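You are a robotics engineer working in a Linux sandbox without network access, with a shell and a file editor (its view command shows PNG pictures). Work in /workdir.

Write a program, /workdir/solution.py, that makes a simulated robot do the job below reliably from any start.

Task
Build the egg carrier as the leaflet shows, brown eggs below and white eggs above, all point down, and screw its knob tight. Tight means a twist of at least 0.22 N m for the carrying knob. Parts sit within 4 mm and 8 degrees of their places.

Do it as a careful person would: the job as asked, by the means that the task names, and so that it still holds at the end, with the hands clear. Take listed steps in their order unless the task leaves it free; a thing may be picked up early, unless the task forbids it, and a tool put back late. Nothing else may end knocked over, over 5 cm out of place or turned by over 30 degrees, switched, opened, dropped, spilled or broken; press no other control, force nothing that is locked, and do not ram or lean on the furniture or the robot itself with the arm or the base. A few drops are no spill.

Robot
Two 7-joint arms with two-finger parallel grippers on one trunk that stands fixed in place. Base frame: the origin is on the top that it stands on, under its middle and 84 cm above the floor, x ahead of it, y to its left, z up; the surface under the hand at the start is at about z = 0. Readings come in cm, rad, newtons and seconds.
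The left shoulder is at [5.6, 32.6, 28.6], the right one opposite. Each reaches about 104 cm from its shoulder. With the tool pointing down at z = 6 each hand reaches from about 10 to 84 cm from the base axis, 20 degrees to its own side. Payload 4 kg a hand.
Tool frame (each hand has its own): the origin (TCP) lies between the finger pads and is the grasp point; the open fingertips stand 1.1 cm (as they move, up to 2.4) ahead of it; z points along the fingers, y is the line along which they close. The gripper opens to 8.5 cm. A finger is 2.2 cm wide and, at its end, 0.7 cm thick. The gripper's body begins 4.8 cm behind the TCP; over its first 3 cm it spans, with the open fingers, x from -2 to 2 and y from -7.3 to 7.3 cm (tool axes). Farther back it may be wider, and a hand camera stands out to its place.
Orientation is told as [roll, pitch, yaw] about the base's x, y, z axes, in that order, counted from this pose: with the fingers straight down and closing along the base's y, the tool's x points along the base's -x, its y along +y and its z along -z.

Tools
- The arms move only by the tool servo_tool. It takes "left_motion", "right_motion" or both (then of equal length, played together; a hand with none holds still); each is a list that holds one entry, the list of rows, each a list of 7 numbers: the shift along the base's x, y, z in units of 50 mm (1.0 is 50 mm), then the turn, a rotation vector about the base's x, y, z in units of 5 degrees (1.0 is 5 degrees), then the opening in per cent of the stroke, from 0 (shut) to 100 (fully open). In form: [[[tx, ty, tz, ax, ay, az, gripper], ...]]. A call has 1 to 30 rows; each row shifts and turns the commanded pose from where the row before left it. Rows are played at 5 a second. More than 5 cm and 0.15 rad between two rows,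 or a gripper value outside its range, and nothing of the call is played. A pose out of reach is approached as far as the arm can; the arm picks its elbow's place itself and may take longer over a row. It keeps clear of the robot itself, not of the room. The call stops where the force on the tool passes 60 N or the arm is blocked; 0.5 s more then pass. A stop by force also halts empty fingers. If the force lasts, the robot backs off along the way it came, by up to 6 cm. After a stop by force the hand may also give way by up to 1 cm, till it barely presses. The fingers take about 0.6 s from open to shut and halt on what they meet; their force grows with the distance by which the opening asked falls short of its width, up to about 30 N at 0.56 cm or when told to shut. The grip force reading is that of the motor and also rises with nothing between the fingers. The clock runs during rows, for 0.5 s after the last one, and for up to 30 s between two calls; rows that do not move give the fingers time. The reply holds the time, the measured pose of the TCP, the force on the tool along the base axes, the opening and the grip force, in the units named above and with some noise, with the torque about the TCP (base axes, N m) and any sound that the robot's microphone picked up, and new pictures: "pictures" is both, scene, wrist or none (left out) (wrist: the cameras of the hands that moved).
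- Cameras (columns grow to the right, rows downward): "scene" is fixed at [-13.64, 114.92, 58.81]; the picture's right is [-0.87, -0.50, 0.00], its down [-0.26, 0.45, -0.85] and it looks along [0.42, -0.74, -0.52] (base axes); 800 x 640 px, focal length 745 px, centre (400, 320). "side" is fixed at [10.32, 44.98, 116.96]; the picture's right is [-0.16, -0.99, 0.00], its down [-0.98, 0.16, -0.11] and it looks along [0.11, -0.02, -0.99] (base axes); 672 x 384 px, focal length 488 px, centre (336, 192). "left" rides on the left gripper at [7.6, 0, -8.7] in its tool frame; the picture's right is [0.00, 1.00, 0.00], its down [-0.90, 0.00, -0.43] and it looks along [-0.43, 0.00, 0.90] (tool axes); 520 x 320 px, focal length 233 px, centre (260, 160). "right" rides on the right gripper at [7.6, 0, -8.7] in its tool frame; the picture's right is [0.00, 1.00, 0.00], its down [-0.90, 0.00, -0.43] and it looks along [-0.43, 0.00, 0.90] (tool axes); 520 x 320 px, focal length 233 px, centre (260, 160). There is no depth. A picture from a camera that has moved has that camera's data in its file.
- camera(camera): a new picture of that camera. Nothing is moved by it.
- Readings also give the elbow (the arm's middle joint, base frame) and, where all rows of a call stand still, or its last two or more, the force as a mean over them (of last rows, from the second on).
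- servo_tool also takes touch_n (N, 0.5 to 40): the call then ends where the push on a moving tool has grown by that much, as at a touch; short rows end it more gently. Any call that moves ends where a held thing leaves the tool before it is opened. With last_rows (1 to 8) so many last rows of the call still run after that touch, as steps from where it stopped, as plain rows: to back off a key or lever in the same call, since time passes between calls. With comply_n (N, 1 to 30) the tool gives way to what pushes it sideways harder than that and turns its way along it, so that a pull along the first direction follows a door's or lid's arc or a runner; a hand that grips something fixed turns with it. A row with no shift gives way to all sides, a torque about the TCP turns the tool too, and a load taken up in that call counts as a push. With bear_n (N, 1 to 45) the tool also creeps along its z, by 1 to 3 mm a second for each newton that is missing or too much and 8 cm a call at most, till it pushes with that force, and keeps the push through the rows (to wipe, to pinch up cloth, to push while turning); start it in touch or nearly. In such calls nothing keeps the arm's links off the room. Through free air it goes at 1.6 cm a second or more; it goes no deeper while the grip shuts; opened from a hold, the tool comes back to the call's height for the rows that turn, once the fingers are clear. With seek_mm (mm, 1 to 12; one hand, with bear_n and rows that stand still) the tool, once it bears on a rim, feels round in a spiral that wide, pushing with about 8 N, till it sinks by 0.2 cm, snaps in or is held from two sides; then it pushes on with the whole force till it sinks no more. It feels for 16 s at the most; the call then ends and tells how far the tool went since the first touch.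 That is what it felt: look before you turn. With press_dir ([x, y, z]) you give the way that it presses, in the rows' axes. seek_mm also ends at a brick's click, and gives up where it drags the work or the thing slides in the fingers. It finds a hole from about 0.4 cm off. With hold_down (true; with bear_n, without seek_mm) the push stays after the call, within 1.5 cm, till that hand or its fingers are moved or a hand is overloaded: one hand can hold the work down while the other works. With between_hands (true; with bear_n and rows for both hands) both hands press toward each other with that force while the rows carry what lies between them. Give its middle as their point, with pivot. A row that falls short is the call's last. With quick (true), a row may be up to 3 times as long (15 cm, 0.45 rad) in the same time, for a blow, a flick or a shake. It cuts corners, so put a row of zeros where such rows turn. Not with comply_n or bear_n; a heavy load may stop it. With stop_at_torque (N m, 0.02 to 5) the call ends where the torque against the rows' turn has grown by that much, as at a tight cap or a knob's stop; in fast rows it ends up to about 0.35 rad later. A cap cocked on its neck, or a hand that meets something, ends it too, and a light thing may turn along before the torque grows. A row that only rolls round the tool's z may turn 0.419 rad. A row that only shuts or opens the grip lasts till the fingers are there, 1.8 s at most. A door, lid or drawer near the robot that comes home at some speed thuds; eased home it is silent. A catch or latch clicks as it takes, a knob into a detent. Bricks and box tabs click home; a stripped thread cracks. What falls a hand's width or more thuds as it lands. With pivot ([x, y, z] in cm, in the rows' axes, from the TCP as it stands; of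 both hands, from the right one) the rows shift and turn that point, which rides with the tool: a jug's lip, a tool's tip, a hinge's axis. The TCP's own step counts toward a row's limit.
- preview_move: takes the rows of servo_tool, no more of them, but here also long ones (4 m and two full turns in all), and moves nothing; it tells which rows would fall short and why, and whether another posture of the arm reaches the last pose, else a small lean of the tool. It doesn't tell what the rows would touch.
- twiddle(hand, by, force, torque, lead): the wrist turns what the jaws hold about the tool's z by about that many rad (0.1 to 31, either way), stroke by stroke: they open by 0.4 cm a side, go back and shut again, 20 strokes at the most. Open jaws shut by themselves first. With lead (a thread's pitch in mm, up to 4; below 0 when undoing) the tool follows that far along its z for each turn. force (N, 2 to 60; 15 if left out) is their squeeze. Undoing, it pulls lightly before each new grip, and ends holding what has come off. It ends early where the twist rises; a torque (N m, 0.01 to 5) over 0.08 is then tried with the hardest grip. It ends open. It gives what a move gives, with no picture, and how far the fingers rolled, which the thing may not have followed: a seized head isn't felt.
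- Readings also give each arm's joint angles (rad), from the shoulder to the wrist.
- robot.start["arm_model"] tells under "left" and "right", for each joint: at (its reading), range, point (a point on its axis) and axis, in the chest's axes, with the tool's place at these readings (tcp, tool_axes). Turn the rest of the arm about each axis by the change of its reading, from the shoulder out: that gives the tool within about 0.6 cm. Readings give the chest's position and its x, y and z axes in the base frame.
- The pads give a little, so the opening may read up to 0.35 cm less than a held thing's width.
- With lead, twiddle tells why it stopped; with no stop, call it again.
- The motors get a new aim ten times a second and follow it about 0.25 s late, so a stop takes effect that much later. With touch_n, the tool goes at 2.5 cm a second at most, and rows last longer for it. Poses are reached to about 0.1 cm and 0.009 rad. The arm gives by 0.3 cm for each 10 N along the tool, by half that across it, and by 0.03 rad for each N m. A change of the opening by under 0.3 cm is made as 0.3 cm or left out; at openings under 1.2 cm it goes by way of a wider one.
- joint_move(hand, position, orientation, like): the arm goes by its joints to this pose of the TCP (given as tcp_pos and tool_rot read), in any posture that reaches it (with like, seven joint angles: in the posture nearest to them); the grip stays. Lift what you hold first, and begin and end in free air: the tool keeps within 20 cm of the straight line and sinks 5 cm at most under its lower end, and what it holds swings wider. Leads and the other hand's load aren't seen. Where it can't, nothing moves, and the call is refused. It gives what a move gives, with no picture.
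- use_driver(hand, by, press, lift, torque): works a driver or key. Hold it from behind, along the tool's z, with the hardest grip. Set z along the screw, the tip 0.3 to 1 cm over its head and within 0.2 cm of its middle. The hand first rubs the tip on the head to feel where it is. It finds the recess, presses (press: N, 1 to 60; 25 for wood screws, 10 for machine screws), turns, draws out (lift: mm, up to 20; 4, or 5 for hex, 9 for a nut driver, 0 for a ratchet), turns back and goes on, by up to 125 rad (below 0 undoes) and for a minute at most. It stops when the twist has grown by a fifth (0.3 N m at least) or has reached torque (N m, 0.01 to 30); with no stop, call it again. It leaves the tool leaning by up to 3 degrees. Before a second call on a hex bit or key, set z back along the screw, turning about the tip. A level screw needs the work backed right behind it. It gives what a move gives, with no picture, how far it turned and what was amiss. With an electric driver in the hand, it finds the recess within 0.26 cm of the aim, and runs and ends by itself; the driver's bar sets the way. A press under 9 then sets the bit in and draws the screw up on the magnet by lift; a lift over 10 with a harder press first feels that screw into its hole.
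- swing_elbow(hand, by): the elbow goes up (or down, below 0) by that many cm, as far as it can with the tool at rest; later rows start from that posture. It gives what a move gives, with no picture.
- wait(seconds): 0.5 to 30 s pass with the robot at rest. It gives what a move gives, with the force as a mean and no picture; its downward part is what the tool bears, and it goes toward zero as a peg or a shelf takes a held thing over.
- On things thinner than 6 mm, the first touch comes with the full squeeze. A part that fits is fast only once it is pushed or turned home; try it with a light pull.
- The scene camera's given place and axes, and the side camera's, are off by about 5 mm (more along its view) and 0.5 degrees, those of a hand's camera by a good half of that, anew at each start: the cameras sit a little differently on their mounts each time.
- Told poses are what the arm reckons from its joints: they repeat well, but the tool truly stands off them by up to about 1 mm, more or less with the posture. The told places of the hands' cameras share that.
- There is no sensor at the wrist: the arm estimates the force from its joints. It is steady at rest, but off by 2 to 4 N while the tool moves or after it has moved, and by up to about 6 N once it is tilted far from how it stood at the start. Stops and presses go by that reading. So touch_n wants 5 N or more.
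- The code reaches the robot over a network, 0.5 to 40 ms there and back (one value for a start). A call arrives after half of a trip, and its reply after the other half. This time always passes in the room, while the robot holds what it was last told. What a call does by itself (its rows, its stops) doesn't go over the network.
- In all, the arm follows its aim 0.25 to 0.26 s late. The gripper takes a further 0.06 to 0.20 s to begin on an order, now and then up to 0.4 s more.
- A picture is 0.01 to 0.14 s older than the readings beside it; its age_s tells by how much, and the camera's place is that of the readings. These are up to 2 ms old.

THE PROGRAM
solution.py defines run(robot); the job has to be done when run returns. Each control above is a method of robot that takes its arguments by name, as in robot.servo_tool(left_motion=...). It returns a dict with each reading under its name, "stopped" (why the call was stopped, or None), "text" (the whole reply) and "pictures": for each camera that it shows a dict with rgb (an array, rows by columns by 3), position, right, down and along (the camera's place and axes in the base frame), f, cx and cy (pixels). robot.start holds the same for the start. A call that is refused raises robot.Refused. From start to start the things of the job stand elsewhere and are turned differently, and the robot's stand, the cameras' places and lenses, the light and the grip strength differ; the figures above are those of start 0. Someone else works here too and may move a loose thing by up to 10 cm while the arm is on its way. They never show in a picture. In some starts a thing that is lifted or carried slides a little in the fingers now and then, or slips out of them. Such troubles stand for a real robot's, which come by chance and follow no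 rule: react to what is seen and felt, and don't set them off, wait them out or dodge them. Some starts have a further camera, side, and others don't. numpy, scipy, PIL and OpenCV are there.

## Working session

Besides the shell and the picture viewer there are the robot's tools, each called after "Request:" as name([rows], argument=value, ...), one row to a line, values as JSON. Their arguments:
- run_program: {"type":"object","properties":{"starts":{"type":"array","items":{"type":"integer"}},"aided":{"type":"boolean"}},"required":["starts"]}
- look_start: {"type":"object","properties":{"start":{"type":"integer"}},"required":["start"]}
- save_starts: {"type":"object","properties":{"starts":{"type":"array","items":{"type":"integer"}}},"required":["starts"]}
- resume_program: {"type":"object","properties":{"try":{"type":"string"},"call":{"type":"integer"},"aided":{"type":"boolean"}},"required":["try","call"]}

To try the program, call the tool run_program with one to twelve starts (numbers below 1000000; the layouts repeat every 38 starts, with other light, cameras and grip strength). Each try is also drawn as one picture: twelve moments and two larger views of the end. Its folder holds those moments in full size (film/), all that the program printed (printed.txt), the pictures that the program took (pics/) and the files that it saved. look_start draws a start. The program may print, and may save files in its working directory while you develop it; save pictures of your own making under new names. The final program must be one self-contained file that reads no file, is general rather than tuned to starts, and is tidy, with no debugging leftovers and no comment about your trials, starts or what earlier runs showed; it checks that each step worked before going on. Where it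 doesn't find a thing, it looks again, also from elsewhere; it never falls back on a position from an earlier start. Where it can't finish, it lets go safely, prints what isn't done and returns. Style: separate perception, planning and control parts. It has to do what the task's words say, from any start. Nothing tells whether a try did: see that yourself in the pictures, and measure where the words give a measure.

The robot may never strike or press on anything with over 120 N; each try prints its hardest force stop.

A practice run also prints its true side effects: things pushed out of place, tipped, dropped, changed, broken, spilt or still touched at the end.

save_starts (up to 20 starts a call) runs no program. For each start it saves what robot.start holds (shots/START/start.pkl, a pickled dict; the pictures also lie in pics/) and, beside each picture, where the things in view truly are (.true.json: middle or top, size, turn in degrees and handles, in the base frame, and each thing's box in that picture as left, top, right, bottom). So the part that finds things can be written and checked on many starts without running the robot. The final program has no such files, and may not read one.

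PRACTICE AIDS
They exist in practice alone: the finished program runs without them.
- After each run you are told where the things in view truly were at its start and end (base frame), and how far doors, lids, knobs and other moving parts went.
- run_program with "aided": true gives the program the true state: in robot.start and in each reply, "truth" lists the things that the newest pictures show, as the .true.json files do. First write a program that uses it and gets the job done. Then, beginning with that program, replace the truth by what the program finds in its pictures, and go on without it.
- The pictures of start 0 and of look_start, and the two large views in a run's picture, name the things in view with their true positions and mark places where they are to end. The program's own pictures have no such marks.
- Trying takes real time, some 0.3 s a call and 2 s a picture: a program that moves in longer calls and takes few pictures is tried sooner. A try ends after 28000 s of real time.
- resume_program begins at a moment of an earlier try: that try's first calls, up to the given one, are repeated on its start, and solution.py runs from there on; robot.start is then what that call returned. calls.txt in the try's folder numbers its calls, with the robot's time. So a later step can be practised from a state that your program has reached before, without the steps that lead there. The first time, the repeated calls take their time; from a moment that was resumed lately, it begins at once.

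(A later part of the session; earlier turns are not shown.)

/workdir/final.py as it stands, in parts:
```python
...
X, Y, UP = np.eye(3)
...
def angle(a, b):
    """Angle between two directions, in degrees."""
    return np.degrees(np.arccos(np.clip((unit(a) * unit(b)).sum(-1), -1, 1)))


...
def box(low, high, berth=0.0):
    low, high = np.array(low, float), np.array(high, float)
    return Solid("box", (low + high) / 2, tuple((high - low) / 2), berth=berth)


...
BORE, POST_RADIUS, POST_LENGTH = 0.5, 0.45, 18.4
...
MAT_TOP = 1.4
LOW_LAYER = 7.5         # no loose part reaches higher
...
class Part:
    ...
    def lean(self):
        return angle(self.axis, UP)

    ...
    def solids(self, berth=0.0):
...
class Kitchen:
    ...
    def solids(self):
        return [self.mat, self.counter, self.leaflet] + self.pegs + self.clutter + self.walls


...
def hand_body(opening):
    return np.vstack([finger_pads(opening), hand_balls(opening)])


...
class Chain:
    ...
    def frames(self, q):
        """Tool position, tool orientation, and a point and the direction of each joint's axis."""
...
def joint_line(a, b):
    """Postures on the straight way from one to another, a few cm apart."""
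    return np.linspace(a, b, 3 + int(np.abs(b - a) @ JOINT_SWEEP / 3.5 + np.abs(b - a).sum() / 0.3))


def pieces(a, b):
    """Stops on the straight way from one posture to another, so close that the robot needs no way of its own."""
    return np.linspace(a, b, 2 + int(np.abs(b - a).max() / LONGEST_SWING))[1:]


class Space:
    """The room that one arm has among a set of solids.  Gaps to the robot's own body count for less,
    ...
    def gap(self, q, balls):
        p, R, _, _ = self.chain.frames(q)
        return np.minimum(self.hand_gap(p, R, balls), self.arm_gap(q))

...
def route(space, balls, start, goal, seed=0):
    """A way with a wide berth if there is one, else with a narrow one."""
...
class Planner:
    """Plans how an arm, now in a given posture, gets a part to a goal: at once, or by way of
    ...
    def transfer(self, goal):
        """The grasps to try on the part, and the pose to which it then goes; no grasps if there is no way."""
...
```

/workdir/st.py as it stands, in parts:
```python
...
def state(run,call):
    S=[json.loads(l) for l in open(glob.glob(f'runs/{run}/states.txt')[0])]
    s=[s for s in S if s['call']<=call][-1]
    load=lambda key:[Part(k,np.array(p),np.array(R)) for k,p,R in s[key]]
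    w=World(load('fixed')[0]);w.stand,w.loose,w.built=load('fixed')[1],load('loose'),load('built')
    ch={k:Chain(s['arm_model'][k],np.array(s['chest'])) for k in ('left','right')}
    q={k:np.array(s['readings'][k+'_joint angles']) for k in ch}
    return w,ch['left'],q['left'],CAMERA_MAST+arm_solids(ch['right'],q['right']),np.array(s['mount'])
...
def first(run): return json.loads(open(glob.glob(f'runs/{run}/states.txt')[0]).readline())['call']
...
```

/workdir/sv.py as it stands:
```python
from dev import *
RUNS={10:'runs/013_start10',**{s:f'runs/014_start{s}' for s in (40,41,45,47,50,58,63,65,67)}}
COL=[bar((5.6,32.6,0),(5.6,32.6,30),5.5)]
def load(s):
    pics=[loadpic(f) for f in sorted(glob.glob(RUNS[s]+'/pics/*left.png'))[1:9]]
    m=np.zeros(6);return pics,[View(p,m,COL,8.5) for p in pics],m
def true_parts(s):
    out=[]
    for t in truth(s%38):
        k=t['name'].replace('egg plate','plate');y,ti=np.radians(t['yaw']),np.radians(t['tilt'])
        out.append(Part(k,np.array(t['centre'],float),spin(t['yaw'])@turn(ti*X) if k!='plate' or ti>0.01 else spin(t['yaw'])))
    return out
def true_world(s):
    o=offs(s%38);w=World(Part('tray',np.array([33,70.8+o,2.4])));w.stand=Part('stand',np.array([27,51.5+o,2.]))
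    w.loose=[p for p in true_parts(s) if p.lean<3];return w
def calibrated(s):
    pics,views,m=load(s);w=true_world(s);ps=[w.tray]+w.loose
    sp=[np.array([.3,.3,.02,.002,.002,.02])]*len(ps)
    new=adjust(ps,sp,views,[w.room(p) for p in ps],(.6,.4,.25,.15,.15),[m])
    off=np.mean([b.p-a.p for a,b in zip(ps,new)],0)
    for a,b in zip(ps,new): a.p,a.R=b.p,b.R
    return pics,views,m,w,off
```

```bash
cd /workdir && cat src/c_robot.py src/a_head.py; head -5 runs/032*/moves.txt | head -20; ls runs | tail -20
```

```text
# =============================================================================
# Models: the robot
# =============================================================================

FULL_OPENING = 8.53
CAMERA_AT = np.array([7.6, 0.0, -8.7])
CAMERA_AXES = np.stack([Y, unit([-0.90, 0.0, -0.43]), unit([-0.43, 0.0, 0.90])], 1)     # right, down, along


def finger_advance(opening):
    """How much farther ahead the fingers stand at this opening than when fully open."""
    return np.sqrt(5.75 ** 2 - (3.7 - (FULL_OPENING - opening) / 2) ** 2) - 4.4


def finger_tip(opening):
    return 1.1 + finger_advance(opening)


def finger_pads(opening):
    """Points on the two finger ends, in the tool frame."""
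    tip, inner = finger_tip(opening), opening / 2
    return np.array([(x, side * y, tip - back, 0.0) for side in (-1, 1) for y in (inner, inner + 0.75)
                     for x in (-1.1, 0.0, 1.1) for back in (0.0, 0.9, 1.9, 3.0)])


def hand_balls(opening):
    """Balls (x, y, z, radius) that cover the hand behind its finger ends, in the tool frame."""
    advance, half = finger_advance(opening), opening / 2
    knuckle = np.array([half + 2.45, advance - 4.0])
    crank = np.array([6.2 - 0.21 * (FULL_OPENING - opening) / 2, -8.7 + 0.55 * (FULL_OPENING - opening) / 2])
    joint, pivot = np.array([half + 0.8, advance - 3.3]), np.array([1.3, -7.7])
    links = [(np.array([half + 0.7, advance - 1.6]), 0.6, 0.6), (joint, 1.3, 0.7)]
    links += [(joint + (pivot - joint) * t, 1.35, 0.65) for t in (0.25, 0.5, 0.75, 1.0)]
    links += [((joint + knuckle) / 2, 0.6, 0.8)]
    links += [(knuckle + (crank - knuckle) * t, 0.6, 0.85) for t in (0.0, 0.33, 0.67, 1.0)]
    balls = [(x * wide, side * y, z, r) for (y, z), wide, r in links for side in (-1, 1) for x in (-1, 1)]
    balls += [(0, y, -8.2, 1.9) for y in (-2.3, 0, 2.3)] + [(0, y, -6.5, 1.75) for y in (-1.0, 1.0)]
    balls += [(x, y, -11.0, 1.2) for x, y, _ in circle(2.7, n=10)]
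    balls += [(0, 0, z, 4.0) for z in (-14.0, -16.5, -19.0, -22.0)] + [(0, 0, -26.0, 5.0)]
    balls += [(-4.95, y, z, 0.75) for y in (-0.8, 0.0, 0.8) for z in (-8.95, -10.5, -12.1)]      # plug
    balls += [(-3.8, 0, -9.3, 1.1), (5.2, 0, -11.3, 1.0), (8.2, 0, -9.9, 2.1)]                   # camera
    balls += [(5.6, y, -15.0, 1.9) for y in (-3.2, -1.1, 1.1, 3.2)]
    return np.array(balls, float)


def hand_body(opening):
    return np.vstack([finger_pads(opening), hand_balls(opening)])


def hand_in_sight(opening):
    """Small balls that fill what a hand's camera sees of the hand."""
    tip, links = finger_tip(opening), hand_balls(opening)[:44]
    fingers = [(x, side * (opening / 2 + out), tip - back, 0.42) for side in (-1, 1)
               for x in np.linspace(-0.75, 0.75, 5) for back in np.arange(0.35, 3.8, 0.35)
               for out in (0.4, 0.5 + 0.25 * back)]
    return np.vstack([fingers, links, links[-16:] * (1, 1.1, 1, 1) + (0.4, 0, -0.6, 0)])


HAND_ROUGH = np.array([(0, 0, -1.0, 3.5), (0, 4.0, -5.5, 3.2), (0, -4.0, -5.5, 3.2), (0, 0, -11.0, 4.0),
                       (7.0, 0, -10.5, 3.0), (0, 0, -17.0, 4.5)])


def carried(balls, p, R):
    """Balls given in the tool frame, for the tool poses p, R: centres (n, m, 3)."""
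    return p[:, None] + balls[:, :3] @ np.swapaxes(R, 1, 2)


class Chain:
    """Kinematics of one arm, for many postures at once."""

    # Balls that cover the links: how far along each one lies, how far out along the elbow's axis, and its radius.
    UPPER_BALLS = np.array([(0.3, 0, 5.8), (0.5, 0, 5.6), (0.7, 0, 5.8), (0.86, 0, 6.0), (1.0, 0, 6.8),
                            (0.64, 3.4, 5.4), (0.8, 3.6, 5.4), (0.97, 3.2, 5.4)])
    FORE_BALLS = np.array([(0.22, 0, 6.0), (0.42, 0, 5.0), (0.62, 0, 4.8), (0.82, 0, 5.2), (1.0, 0, 5.7)])

    def __init__(self, model, chest):
        R, shift, points, axes = np.eye(3), np.zeros(3), [], []
        for point, axis, at in zip(np.array(model["point"]), model["axis"], model["at"]):
            points.append(R @ point + shift)
            axes.append(R @ axis)
            back = turn(-at * unit(axis))
            shift, R = shift + R @ (point - back @ point), R @ back
        points.append(R @ model["tcp"] + shift)
        self.base = points[0] + chest
        self.links = np.diff(points, axis=0)
        self.signs = np.sign(np.sum(axes, axis=1))
        self.low, self.high = np.array(model["range"]).T
        rise = self.links[:, 2]
        self.shoulder = self.base + rise[0] * UP
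        self.upper, self.fore, self.hand = rise[1:3].sum(), rise[3:5].sum(), rise[5:7].sum()

    def frames(self, q):
        """Tool position, tool orientation, and a point and the direction of each joint's axis."""
        q = np.atleast_2d(q) * self.signs
        cos, sin = np.cos(q)[..., None], np.sin(q)[..., None]
        x, y, z, p = (np.tile(v, (len(q), 1)) for v in (X, Y, UP, self.base))
        points, axes = [], []
        for i, link in enumerate(self.links):
            c, s = cos[:, i], sin[:, i]
            points.append(p)
            axes.append((y if i % 2 else z) * self.signs[i])
            if i % 2:
                z, x = c * z + s * x, c * x - s * z
            else:
                x, y = c * x + s * y, c * y - s * x
            p = p + x * link[0] + y * link[1] + z * link[2]
        return p, np.stack([-x, -y, z], 2), np.stack(points, 1), np.stack(axes, 1)

    def link_balls(self, points, axes):
        """Yields the centres and radii of the balls of the upper arm, then those of the forearm."""
        for joint, balls in ((1, self.UPPER_BALLS), (3, self.FORE_BALLS)):
            start, end, hinge = points[:, joint, None], points[:, joint + 2, None], axes[:, 3, None]
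            yield start + balls[:, :1] * (end - start) + balls[:, 1:2] * hinge, balls[:, 2]

    def track(self, q, p, R, steps=2):
        """Least joint motion from q to the poses p, R, as the servo does it; also the miss."""
        for step in range(steps + 1):
            now, axes_now, points, axes = self.frames(q)
            error = np.hstack([(p - now) / 100, 0.5 * np.cross(axes_now, R, axis=-2).sum(-1)])
            if step == steps:
                return q, length(error * [100, 100, 100, 30, 30, 30])
            J = np.concatenate([np.cross(axes, now[:, None] - points) / 100, axes], 2)
            gram = np.swapaxes(J, 1, 2) @ J + 1e-5 * np.eye(6)
            q = q + np.clip((J @ np.linalg.solve(gram, error[..., None]))[..., 0], -0.4, 0.4)

    def slack(self, q):
        """How far the nearest joint is from its end, in rad."""
        return np.minimum(q - self.low, self.high - q).min(-1)

    def postures(self, p, R, swivels=(-70, -45, -20, 0, 20, 45, 70), slack=0.04):
        """All postures with the elbow at these swivel angles (0 is up) that reach the poses.
        Returns the index of the pose and the joint angles of each."""
        reach = p - self.hand * R[:, :, 2] - self.shoulder
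        span = length(reach)
        index = np.repeat(np.flatnonzero((span > 23) & (span < self.upper + self.fore - 1.0)), len(swivels))
        swivel = np.radians(np.resize(swivels, len(index)))[:, None]
        span, along = span[index, None], unit(reach[index])
        aside = unit(np.cross(along, UP))
        out = np.cos(swivel) * np.cross(aside, along) + np.sin(swivel) * aside
        cos = (self.upper ** 2 + span ** 2 - self.fore ** 2) / (2 * self.upper * span)
        upper = cos * along + np.sqrt(1 - cos ** 2) * out
        fore = unit(span * along - self.upper * upper)
        hinge = unit(np.cross(upper, fore))
        first = np.stack([np.cross(hinge, upper), hinge, upper], 2)
        second = np.stack([np.cross(hinge, fore), hinge, fore], 1) @ (R[index] * [-1, -1, 1])
        bend = np.radians(angle(upper, fore))[:, None]
        q = np.vstack([np.hstack([a, bend, b]) for a in self._euler(first) for b in self._euler(second)])
        q, index = (q * self.signs + np.pi) % (2 * np.pi) - np.pi, np.tile(index, 4)
        near = self.slack(q) > -0.05
        q, index = q[near], index[near]
        if len(q):
            q, miss = self.track(q, p[index], R[index], steps=3)
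            good = (miss < 0.03) & (self.slack(q) > slack)
            q, index = q[good], index[good]
        return index, q

    @staticmethod
    def _euler(R):
        angles = np.stack([np.arctan2(R[:, 1, 2], R[:, 0, 2]), np.arccos(np.clip(R[:, 2, 2], -1, 1)),
                           np.arctan2(R[:, 2, 1], -R[:, 2, 0])], 1)
        return angles, angles * [1, -1, 1] + [np.pi, 0, np.pi]


CAMERA_MAST = [bar((-2, 0, 0), (-2, 0, 13), 6.0, 0.8), box((-13.5, -3.5, 10), (8.5, 6.5, 16), 0.8),
               bar((-1.5, 0, 13), (-22, 0, 100), 2.5, 1.5)]


def column(chain):
    """An arm's pedestal and shoulder.  The robot swings its elbow to keep a finger's width off the pedestal."""
    x, y, z = chain.shoulder
    return [bar((x, y, 0), (x, y, z - 7), 4.8, 1.2), box((x - 6.5, y - 3, 0), (x, y + 3, 10), 0.3),
            Solid("egg", chain.shoulder - UP, (6.8, 6.8, 8.0), berth=0.3)]


def arm_solids(chain, q):
    """An arm at rest, as an obstacle for the other one."""
    p, R, points, _ = (a[0] for a in chain.frames(q))
    overhang = 6 * unit(points[3] - points[1]), 5 * unit(points[5] - points[3])
    return column(chain) + [bar(points[1], points[3] + overhang[0], 6.5, 1.5),
                            bar(points[3], points[5] + overhang[1], 6.0, 1.5),
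                            bar(points[5], p - 12 * R[:, 2], 5.0, 1.5),
                            Solid("box", p + R @ (3, 0, -7), (7.0, 7.3, 9.5), R, 1.5)]
"""Builds the egg carrier of the leaflet with the left arm and its hand camera.

The file has five parts: models (parts, robot, kitchen), perception, planning,
control, and the job itself.  Lengths are in cm, in the robot's base frame.
"""
import re
from contextlib import suppress
from dataclasses import dataclass, field, replace
from functools import cache, cached_property
from itertools import groupby, islice, takewhile

import cv2
import numpy as np
from scipy.spatial.transform import Rotation

X, Y, UP = np.eye(3)
TOOL_DOWN = np.diag([-1.0, 1.0, -1.0])


def unit(v):
    v = np.asarray(v, float)
    return v / np.maximum(np.linalg.norm(v, axis=-1, keepdims=True), 1e-12)


def length(v):
    return np.sqrt((np.asarray(v, float) ** 2).sum(-1))


def turn(rotvec):
    return Rotation.from_rotvec(rotvec).as_matrix()


def turn_between(a, b):
    """Rotation vector(s) that take the orientation a to the orientation b."""
    return Rotation.from_matrix(b @ np.swapaxes(a, -1, -2)).as_rotvec()


def spin(degrees):
    """Rotation(s) about the vertical."""
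    return turn(np.multiply.outer(np.radians(degrees), UP))


def upright_to(axis):
    """The least rotation that takes the vertical to this axis."""
    normal = np.cross(UP, axis)
    if length(normal) < 1e-9:
        return np.eye(3) if axis[2] > 0 else turn(np.pi * X)
    return turn(unit(normal) * np.arctan2(length(normal), axis[2]))


def angle(a, b):
    """Angle between two directions, in degrees."""
    return np.degrees(np.arccos(np.clip((unit(a) * unit(b)).sum(-1), -1, 1)))


def tool_axes(heading, tilt):
    """Tool orientation(s): turned by heading about the vertical, and tilted about the
    closing line so that the camera sinks (tilt > 0) or rises (tilt < 0).  In degrees."""
    return spin(heading) @ turn(np.multiply.outer(-np.radians(tilt), Y)) @ TOOL_DOWN


def grid(*values):
    """All combinations of the values, as one flat array for each."""
    return [axis.ravel().astype(float) for axis in np.meshgrid(*values, indexing="ij")]


def batches(count, size=2500):
    """The indices up to the count, in runs that are short enough to be worked on at once."""
    return np.array_split(np.arange(count), 1 + count // size)


def circle(radius, z=0.0, n=48, centre=(0.0, 0.0)):
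    a = np.arange(n) * 2 * np.pi / n
    return np.stack([centre[0] + radius * np.cos(a), centre[1] + radius * np.sin(a), np.full(n, z)], 1)
==> runs/032_start342/moves.txt <==
{"call": 1, "side": "right", "a": [0.833, 0.382, 0.002, 1.302, 0.0, 1.456, 2.311], "b": [0.7955856636556102, 0.11726593223158428, 0.050794740357916646, 1.5410994031243994, 0.021016362575424954, 1.4983784471747272, 2.3316296376419463], "t": 0.0, "held": null, "got": [0.754, 0.117, 0.009, 1.541, 0.021, 1.497, 2.335], "dt": 2.0, "cpu": 1.09401143, "stopped": null}
{"call": 2, "side": "right", "a": [0.754, 0.117, 0.009, 1.541, 0.021, 1.497, 2.335], "b": [0.8772066551253362, -0.2586657791879588, 0.4515128815414054, 1.947150928725861, -0.06625297326480806, 1.557571813997664, 2.3212110994212636], "t": 2.0, "held": null, "got": [0.859, -0.257, 0.442, 1.948, -0.072, 1.557, 2.33], "dt": 1.9, "cpu": 1.100914955, "stopped": null}
{"call": 3, "side": "right", "a": [0.859, -0.257, 0.442, 1.948, -0.072, 1.557, 2.33], "b": [0.5835779947669258, -0.26069094126225834, 0.6994187995370846, 1.8357035381873907, 0.07162444527900337, 1.5649269291053542, 2.266589440412084], "t": 3.9, "held": null, "got": [0.579, -0.258, 0.703, 1.834, 0.066, 1.566, 2.274], "dt": 1.4, "cpu": 1.10761287, "stopped": null}
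{"call": 4, "side": "right", "a": [0.579, -0.258, 0.703, 1.834, 0.066, 1.566, 2.274], "b": [0.3081559895338517, -0.2643818825245166, 0.9568375990741692, 1.7234070763747815, 0.21524889055800675, 1.5728538582107088, 2.2031788808241677], "t": 5.3, "held": null, "got": [0.314, -0.264, 0.965, 1.721, 0.215, 1.574, 2.204], "dt": 1.4000000000000004, "cpu": 1.113416864, "stopped": null}
{"call": 5, "side": "left", "a": [-1.564, 0.087, -0.002, 1.571, 0.0, 1.484, -1.581], "b": [-1.3947680691318, 0.17613762168376423, -0.0011205090544353347, 1.485929037645337, -7.422489550755702e-05, 1.4797975814631523, -1.2252904097169015], "t": 6.7, "held": null, "got": [-1.382, 0.178, 0.016, 1.485, -0.003, 1.482, -1.218], "dt": 1.9999999999999991, "cpu": 1.375368306, "stopped": null}

==> runs/032_start343/moves.txt <==
{"call": 1, "side": "right", "a": [0.913, 0.435, 0.063, 1.239, -0.026, 1.468, 2.288], "b": [0.8973331466201279, 0.20734892128612245, 0.09288649705005833, 1.4810743032966749, -0.0027282554616539917, 1.4870361322757528, 2.3029436065874154], "t": 0.0, "held": null, "got": [0.864, 0.204, 0.052, 1.484, 0.003, 1.484, 2.3], "dt": 2.3, "cpu": 1.220081686, "stopped": null}
{"call": 2, "side": "right", "a": [0.864, 0.204, 0.052, 1.484, 0.003, 1.484, 2.3], "b": [0.8893883699776947, -0.2285926409136315, 0.47812432773174995, 1.9779531219063735, -0.03573297389209701, 1.5411106727049149, 2.3034485774480653], "t": 2.3, "held": null, "got": [0.866, -0.227, 0.463, 1.979, -0.04, 1.539, 2.311], "dt": 1.9000000000000004, "cpu": 1.227110961, "stopped": null}
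{"call": 3, "side": "right", "a": [0.866, -0.227, 0.463, 1.979, -0.04, 1.539, 2.311], "b": [0.5869607168982119, -0.24563903367196088, 0.7097594561656831, 1.8511964808743926, 0.08755797787639166, 1.555936853863771, 2.257054278755624], "t": 4.2, "held": null, "got": [0.576, -0.246, 0.705, 1.854, 0.086, 1.553, 2.26], "dt": 1.5999999999999996, "cpu": 1.233048996, "stopped": null}
{"call": 4, "side": "right", "a": [0.576, -0.246, 0.705, 1.854, 0.086, 1.553, 2.26], "b": [0.30792143379642395, -0.2642780673439218, 0.9565189123313662, 1.723392961748785, 0.21511595575278333, 1.572873707727542, 2.203108557511248], "t": 5.8, "held": null, "got": [0.311, -0.264, 0.962, 1.724, 0.215, 1.573, 2.204], "dt": 1.4000000000000004, "cpu": 1.23818286, "stopped": null}
{"call": 5, "side": "left", "a": [-1.3, 0.4, -0.056, 1.4, 0.023, 1.342, -1.897], "b": [-1.1950793937149977, 0.36301857549469574, -0.03702383177672139, 1.437972685453072, -0.03253583880266455, 1.41419497745109, -1.4536661454755737], "t": 7.2, "held": null, "got": [-1.23, 0.363, -0.087, 1.438, -0.016, 1.414, -1.466], "dt": 2.2, "cpu": 1.5219693, "stopped": null}

==> runs/032_start344/moves.txt <==
{"call": 1, "side": "right", "a": [0.782, 0.347, -0.016, 1.415, 0.005, 1.381, 2.344], "b": [0.6846454776440913, 0.07684955885395578, -0.2664190741501348, 1.6438881781583123, 0.053227727423691286, 1.4154861820943263, 2.293973595313788], "t": 0.0, "held": null, "got": [0.717, 0.075, -0.23, 1.644, 0.051, 1.417, 2.299], "dt": 1.9, "cpu": 0.851532995, "stopped": null}
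{"call": 2, "side": "right", "a": [0.717, 0.075, -0.23, 1.644, 0.051, 1.417, 2.299], "b": [0.4352039882450177, -0.14517705200926995, 0.11911443602582275, 1.6315088209234907, 0.15991470833137195, 1.5725401953989855, 2.2600147111916025], "t": 1.9, "held": null, "got": [0.382, -0.143, 0.08, 1.628, 0.152, 1.574, 2.272], "dt": 1.8000000000000003, "cpu": 0.856714188, "stopped": null}
{"call": 3, "side": "right", "a": [0.382, -0.143, 0.08, 1.628, 0.152, 1.574, 2.272], "b": [0.15340797649003549, -0.3653541040185399, 0.46822887205164554, 1.6190176418469813, 0.2688294166627439, 1.7280803907979707, 2.2210294223832054], "t": 3.7, "held": null, "got": [0.161, -0.368, 0.471, 1.62, 0.271, 1.73, 2.217], "dt": 1.7999999999999998, "cpu": 0.861791402, "stopped": null}
{"call": 4, "side": "right", "a": [0.161, -0.368, 0.471, 1.62, 0.271, 1.73, 2.217], "b": [0.30826080633416947, -0.26415148434265623, 0.9567389763717722, 1.723427411118475, 0.2150475722262235, 1.572719007557894, 2.2029741231305997], "t": 5.5, "held": null, "got": [0.298, -0.257, 0.953, 1.721, 0.209, 1.574, 2.21], "dt": 1.9000000000000004, "cpu": 0.868637498, "stopped": null}
{"call": 5, "side": "left", "a": [1.522, -0.244, 0.927, 2.042, 0.208, 1.255, 2.47], "b": [1.516979867552959, -0.31506786459807923, 0.9240437752814212, 2.0142561736217606, 0.2587687131561533, 1.3297313774722233, 2.0786935601638286], "t": 7.4, "held": null, "got": [1.482, -0.307, 0.902, 2.016, 0.248, 1.325, 2.096], "dt": 2.0999999999999996, "cpu": 1.197595269, "stopped": null}
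031_start371
031_start372
031_start373
031_start374
031_start375
031_start376
031_start377
032_start342
032_start343
032_start344
032_start345
032_start346
032_start347
032_start348
032_start349
032_start350
032_start351
032_start352
032_start353
033_start352
```

```bash
cd /workdir && cat st.py t91.py; cat mk.sh; cat > t94.py <<'E'
from st import *
np.set_printoptions(precision=2,suppress=True,linewidth=220)
w,ch,q,fx,m=state('032_start352',100)
for f in sorted(glob.glob('runs/03[0-2]*/moves.txt')):
    M=[json.loads(l) for l in open(f)];M=[m for m in M if m['side']=='left']
    B=np.array([m['b'] for m in M]);p,R,_,_=ch.frames(B);lean=angle(R[:,:,2],-UP)
    hi=np.flatnonzero(p[:,2]>52)
    if len(hi): print(f[5:17],[(M[i]['call'],int(p[i,2]),int(lean[i]),M[i]['held']) for i in hi])
E
python t94.py
```

```text
from sv import *
def state(run,call):
    S=[json.loads(l) for l in open(glob.glob(f'runs/{run}/states.txt')[0])]
    s=[s for s in S if s['call']<=call][-1]
    load=lambda key:[Part(k,np.array(p),np.array(R)) for k,p,R in s[key]]
    w=World(load('fixed')[0]);w.stand,w.loose,w.built=load('fixed')[1],load('loose'),load('built')
    ch={k:Chain(s['arm_model'][k],np.array(s['chest'])) for k in ('left','right')}
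    q={k:np.array(s['readings'][k+'_joint angles']) for k in ch}
    return w,ch['left'],q['left'],CAMERA_MAST+arm_solids(ch['right'],q['right']),np.array(s['mount'])
log=lambda *a:print(*a)
def picfile(run,n): return sorted(glob.glob(f'runs/{run}'+'/pics/*_left.png'),key=lambda f:int(os.path.basename(f).split('_')[0]))[n]
def snapinfo(run,n):
    f=f'runs/{run}'+'/snaps.txt'
    return [s for s in map(json.loads,open(f)) if s['n']==n][0] if os.path.exists(f) else None
def view(run,n,width=5.2):
    s=snapinfo(run,n);w,ch,q,fx,m=state(run,max(s['call'],first(run)) if s else 99)
    return View(loadpic(picfile(run,n)),m,fx+(arm_solids(ch,np.array(s['q']))[:-2] if s else column(ch)),s['width'] if s else width)
def first(run): return json.loads(open(glob.glob(f'runs/{run}/states.txt')[0]).readline())['call']
def crop(run,n,v,parts,room,half=60,s=3):
    im=draw(v,loadpic(picfile(run,n))['rgb'],parts,room,s);u,y=(v.project(np.mean([p.p for p in parts],0)[None])[0][0]*s).astype(int)
    im=np.pad(im,((half*s,)*2,(half*s,)*2,(0,0)));return im[max(y,0):max(y,0)+2*half*s,max(u,0):max(u,0)+2*half*s]
from st import *
import time,pickle
G=Planner.transfer.__globals__
G['log']=lambda *a:None
np.set_printoptions(precision=2,suppress=True,linewidth=200)
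def hazard(w,ch,q0,way,held):
    stops=[q0]+[s for a,b in zip([q0]+way,way) for s in pieces(a,b)];h=np.zeros(3);zs=[]
    for a,b in zip(stops,stops[1:]):
        p,R,_,_=ch.frames(np.linspace(a,b,21));c=p+R@held.p;z=c[:,2]-2.85;f=z-w.floor(c)
        h+=(0.7+2.8*np.abs(a-b).max())*np.array([1,np.mean(f>6),np.mean(f>9)]);zs.append(z[-1])
    return h,np.round(zs).astype(int)
cases=[]
for run in sys.argv[1:]:
    S=[json.loads(l) for l in open(f'runs/{run}/states.txt')];L=open(f'runs/{run}/log.txt').read()
    for s in S:
        w,ch,q,fx,m=state(run,s['call'])
        mm=re.search(r'\[%d p\d+ [^\]]*\] == PLACE (\D+) \[(.*?)\].*?take (\D+) \[(.*?)\]'%s['call'],L,re.S)
        if not mm or 'egg' not in mm[1]: continue
        goal=Part(mm[1],np.array(mm[2].split(),float));at=np.array(mm[4].split(),float)
        c=[p for p in w.loose if p.kind==goal.kind]
        if not c: continue
        part=min(c,key=lambda p:length(p.p-at))
        gs,t=Planner(w,ch,q,fx,part).transfer(goal)
        if not gs: print('  none');continue
        g=gs[0];w.forget(part);held=part.seen_from(g.p,g.R)
        (q0,),_=ch.track(g.q[None],g.p+EGG_LIFT*UP,g.R,steps=4)
        e=list(Planner(w,ch,q0,fx,t).reach(t,Grips.of(held,g.width),True).grasps())[0]
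        o=w.kitchen.origin;sp=Space(ch,w.solids()+fx+[box(o+(-35,-70,-5),o+(45,33,4.5))],1.7)
        balls=np.vstack([hand_body(g.width),held.balls()])
        t0=time.process_time();way=route(sp,balls,q0,e.q);dt=time.process_time()-t0
        if way is None: print('no way',part.p,t.p);continue
        cases.append((w,ch,sp,balls,q0,e.q,way,held,f'{run} {part.kind[:5]} {part.p.round()} -> {t.p.round()} {dt:.1f}s'))
tot=[];t0=time.process_time()
for w,ch,sp,balls,q0,q1,way,held,name in cases:
    t1=time.process_time();low=low_route(sp,balls,q0,q1,held);h,z=hazard(w,ch,q0,list(low),held);tot.append(h)
    print('  ',name,f'{time.process_time()-t1:.1f}s',z,h.round(1))
print(np.mean(tot,0),(time.process_time()-t0)/len(cases),flush=True)
#!/bin/bash
# usage: mk.sh files... -> solution.py
out=/workdir/solution.py; : > $out
first=1
for f in "$@"; do [ $first = 1 ] || printf '\n\n' >> $out; first=0; cat $f >> $out; done
python -m py_compile $out
030_start306 [(101, 52, 58, None), (102, 65, 74, None), (103, 62, 70, None)]
030_start317 [(841, 70, 75, None), (842, 57, 57, None), (1055, 54, 53, None)]
030_start329 [(337, 57, 69, None), (338, 55, 57, None), (339, 54, 46, None), (340, 53, 35, None)]
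030_start333 [(305, 61, 71, None), (840, 57, 43, None), (841, 67, 67, None), (842, 61, 67, None), (844, 56, 69, None)]
030_start336 [(266, 54, 58, None), (267, 58, 67, None), (268, 62, 75, None), (269, 59, 76, None), (270, 54, 71, None)]
031_start367 [(64, 61, 54, None), (65, 71, 69, None), (66, 56, 44, None)]
031_start370 [(307, 54, 36, None)]
031_start372 [(48, 52, 64, None)]
031_start375 [(370, 62, 79, None)]
032_start343 [(698, 59, 67, None), (699, 75, 84, None), (700, 58, 58, None)]
032_start344 [(738, 58, 48, None)]
032_start345 [(634, 63, 68, None)]
032_start346 [(395, 54, 43, None)]
032_start350 [(292, 60, 61, None), (293, 79, 76, None), (294, 63, 48, None)]
032_start352 [(11, 57, 44, None), (12, 67, 67, None)]
```

```bash
cd /workdir && cat > t95.py <<'E'
from st import *
import time
np.set_printoptions(precision=2,suppress=True,linewidth=220)
G=Planner.transfer.__globals__
old=Space.arm_gap
def ceil(H):
    def f(self,q):
        g=old(self,q);p=self.chain.frames(q)[0]
        return np.minimum(g,(H-p[:,2])/2)
    return f
runs=sorted(glob.glob('runs/03[0-2]*/moves.txt'))
for f in runs[int(sys.argv[1])::2]:
    run=f[5:17]
    M=[json.loads(l) for l in open(f)];M=[m for m in M if m['side']=='left']
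    try: w,ch,q,fx,m=state(run,first(run))
    except Exception: continue
    B=np.array([m['b'] for m in M]);p,R,_,_=ch.frames(B)
    hi=np.flatnonzero(p[:,2]>52);done=set()
    for i in hi:
        a=b=i
        while a>0 and M[a-1]['call']==M[a]['call']-1: a-=1
        while b<len(M)-1 and M[b+1]['call']==M[b]['call']+1: b+=1
        if a in done: continue
        done.add(a)
        w,ch,q,fx,m=state(run,max(M[a]['call'],first(run)))
        o=w.kitchen.origin;early=M[a]['call']<20
        height=LOW_LAYER if not early else MAT_TOP+POST_LENGTH+1.5
        sp=Space(ch,w.solids()+fx+[box(o+(-35,-70,-5),o+(45,33,height))],1.7)
        qa,qb=np.array(M[a]['a']),np.array(M[b]['b']);balls=hand_body(5.2)
        out=[]
        for H in (200,54):
            Space.arm_gap=ceil(H);res=[]
            for seed in range(3):
                t0=time.process_time();way=route(sp,balls,qa,qb,seed);dt=time.process_time()-t0
                if way is None: res.append(f'None {dt:.0f}s');continue
                Q=np.vstack([joint_line(x,y) for x,y in zip([qa]+way,way)]);Space.arm_gap=old
                g=sp.gap(Q[len(Q)//6:-len(Q)//6],balls).min();Space.arm_gap=ceil(H)
                res.append(f'z{ch.frames(Q)[0][:,2].max():.0f} g{g:.1f} n{sum(len(pieces(x,y)) for x,y in zip([qa]+way,way))} {dt:.0f}s')
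            out.append(res)
        print(run,M[a]['call'],b-a+1,*out,flush=True)
E
(timeout 500 python t95.py 0 > o1.txt 2>&1 &) ; timeout 500 python t95.py 1 > o2.txt 2>&1; sleep 5; cat o1.txt o2.txt
```

```text
030_start306 96 12 ['z53 g1.0 n12 4s', 'z41 g1.0 n7 1s', 'z62 g0.8 n11 2s'] ['z24 g0.6 n11 4s', 'z41 g1.0 n7 1s', 'z37 g1.4 n11 2s']
030_start317 839 9 ['z70 g2.2 n9 1s', 'z37 g1.3 n8 1s', 'z62 g3.0 n7 0s'] ['z39 g1.0 n6 1s', 'z37 g1.3 n8 1s', 'z51 g1.7 n6 1s']
030_start317 1053 6 ['z53 g2.5 n7 1s', 'z21 g1.1 n6 1s', 'z27 g2.3 n7 1s'] ['z43 g2.7 n7 1s', 'z21 g1.1 n6 1s', 'z31 g1.4 n7 1s']
030_start333 302 7 ['z62 g2.7 n7 0s', 'z62 g3.0 n7 0s', 'z47 g2.5 n7 0s'] ['z32 g2.5 n6 0s', 'z41 g3.0 n8 0s', 'z47 g2.2 n8 0s']
030_start333 839 15 ['z38 g2.4 n6 0s', 'z33 g2.3 n7 1s', 'z58 g3.0 n8 1s'] ['z43 g2.4 n6 0s', 'z32 g2.3 n5 0s', 'z41 g2.3 n6 0s']
031_start367 60 11 ['z72 g2.7 n11 1s', 'z23 g2.3 n9 0s', 'z46 g2.7 n10 0s'] ['z51 g1.8 n9 1s', 'z23 g2.3 n9 0s', 'z46 g2.7 n10 0s']
031_start375 367 11 ['z27 g0.8 n11 1s', 'z31 g0.8 n11 1s', 'z55 g1.0 n11 1s'] ['z27 g0.8 n11 1s', 'z31 g0.8 n11 2s', 'z44 g0.9 n11 1s']
032_start343 696 8 ['z75 g0.9 n8 1s', 'z27 g0.9 n6 1s', 'z29 g2.2 n7 0s'] ['z26 g1.0 n8 1s', 'z27 g0.9 n6 1s', 'z29 g2.2 n7 0s']
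032_start345 633 5 ['z29 g2.4 n4 0s', 'z29 g2.3 n4 0s', 'z33 g2.5 n4 0s'] ['z29 g2.4 n4 0s', 'z29 g2.3 n4 0s', 'z33 g2.5 n4 0s']
```

```bash
cd /workdir && sleep 20; cat o1.txt
```

```text
030_start306 96 12 ['z53 g1.0 n12 4s', 'z41 g1.0 n7 1s', 'z62 g0.8 n11 2s'] ['z24 g0.6 n11 4s', 'z41 g1.0 n7 1s', 'z37 g1.4 n11 2s']
030_start317 839 9 ['z70 g2.2 n9 1s', 'z37 g1.3 n8 1s', 'z62 g3.0 n7 0s'] ['z39 g1.0 n6 1s', 'z37 g1.3 n8 1s', 'z51 g1.7 n6 1s']
030_start317 1053 6 ['z53 g2.5 n7 1s', 'z21 g1.1 n6 1s', 'z27 g2.3 n7 1s'] ['z43 g2.7 n7 1s', 'z21 g1.1 n6 1s', 'z31 g1.4 n7 1s']
030_start329 332 12 ['z58 g1.1 n12 1s', 'z36 g1.7 n9 1s', 'z47 g2.2 n11 1s'] ['z45 g0.8 n9 1s', 'z36 g1.7 n9 1s', 'z47 g2.2 n11 1s']
030_start336 263 11 ['z62 g0.9 n11 1s', 'z32 g3.0 n8 1s', 'z51 g3.0 n9 1s'] ['z29 g1.1 n8 2s', 'z32 g3.0 n8 1s', 'z39 g2.5 n8 1s']
031_start370 303 8 ['z54 g1.9 n9 1s', 'z33 g0.8 n9 1s', 'z49 g2.3 n10 1s'] ['z49 g2.4 n10 1s', 'z33 g0.8 n9 1s', 'z49 g2.3 n10 1s']
031_start372 44 9 ['z38 g2.8 n10 0s', 'z40 g2.3 n9 0s', 'z34 g2.2 n10 0s'] ['z38 g2.8 n10 0s', 'z40 g2.3 n9 0s', 'z34 g2.3 n10 0s']
032_start344 735 8 ['z38 g2.3 n5 0s', 'z29 g2.4 n4 0s', 'z39 g2.2 n7 0s'] ['z38 g2.3 n5 0s', 'z29 g2.4 n4 0s', 'z39 g2.2 n7 0s']
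032_start346 389 10 ['z54 g1.2 n10 1s', 'z49 g1.3 n8 1s', 'z45 g2.5 n8 0s'] ['z49 g1.3 n9 1s', 'z49 g1.3 n8 1s', 'z49 g3.0 n11 0s']
```

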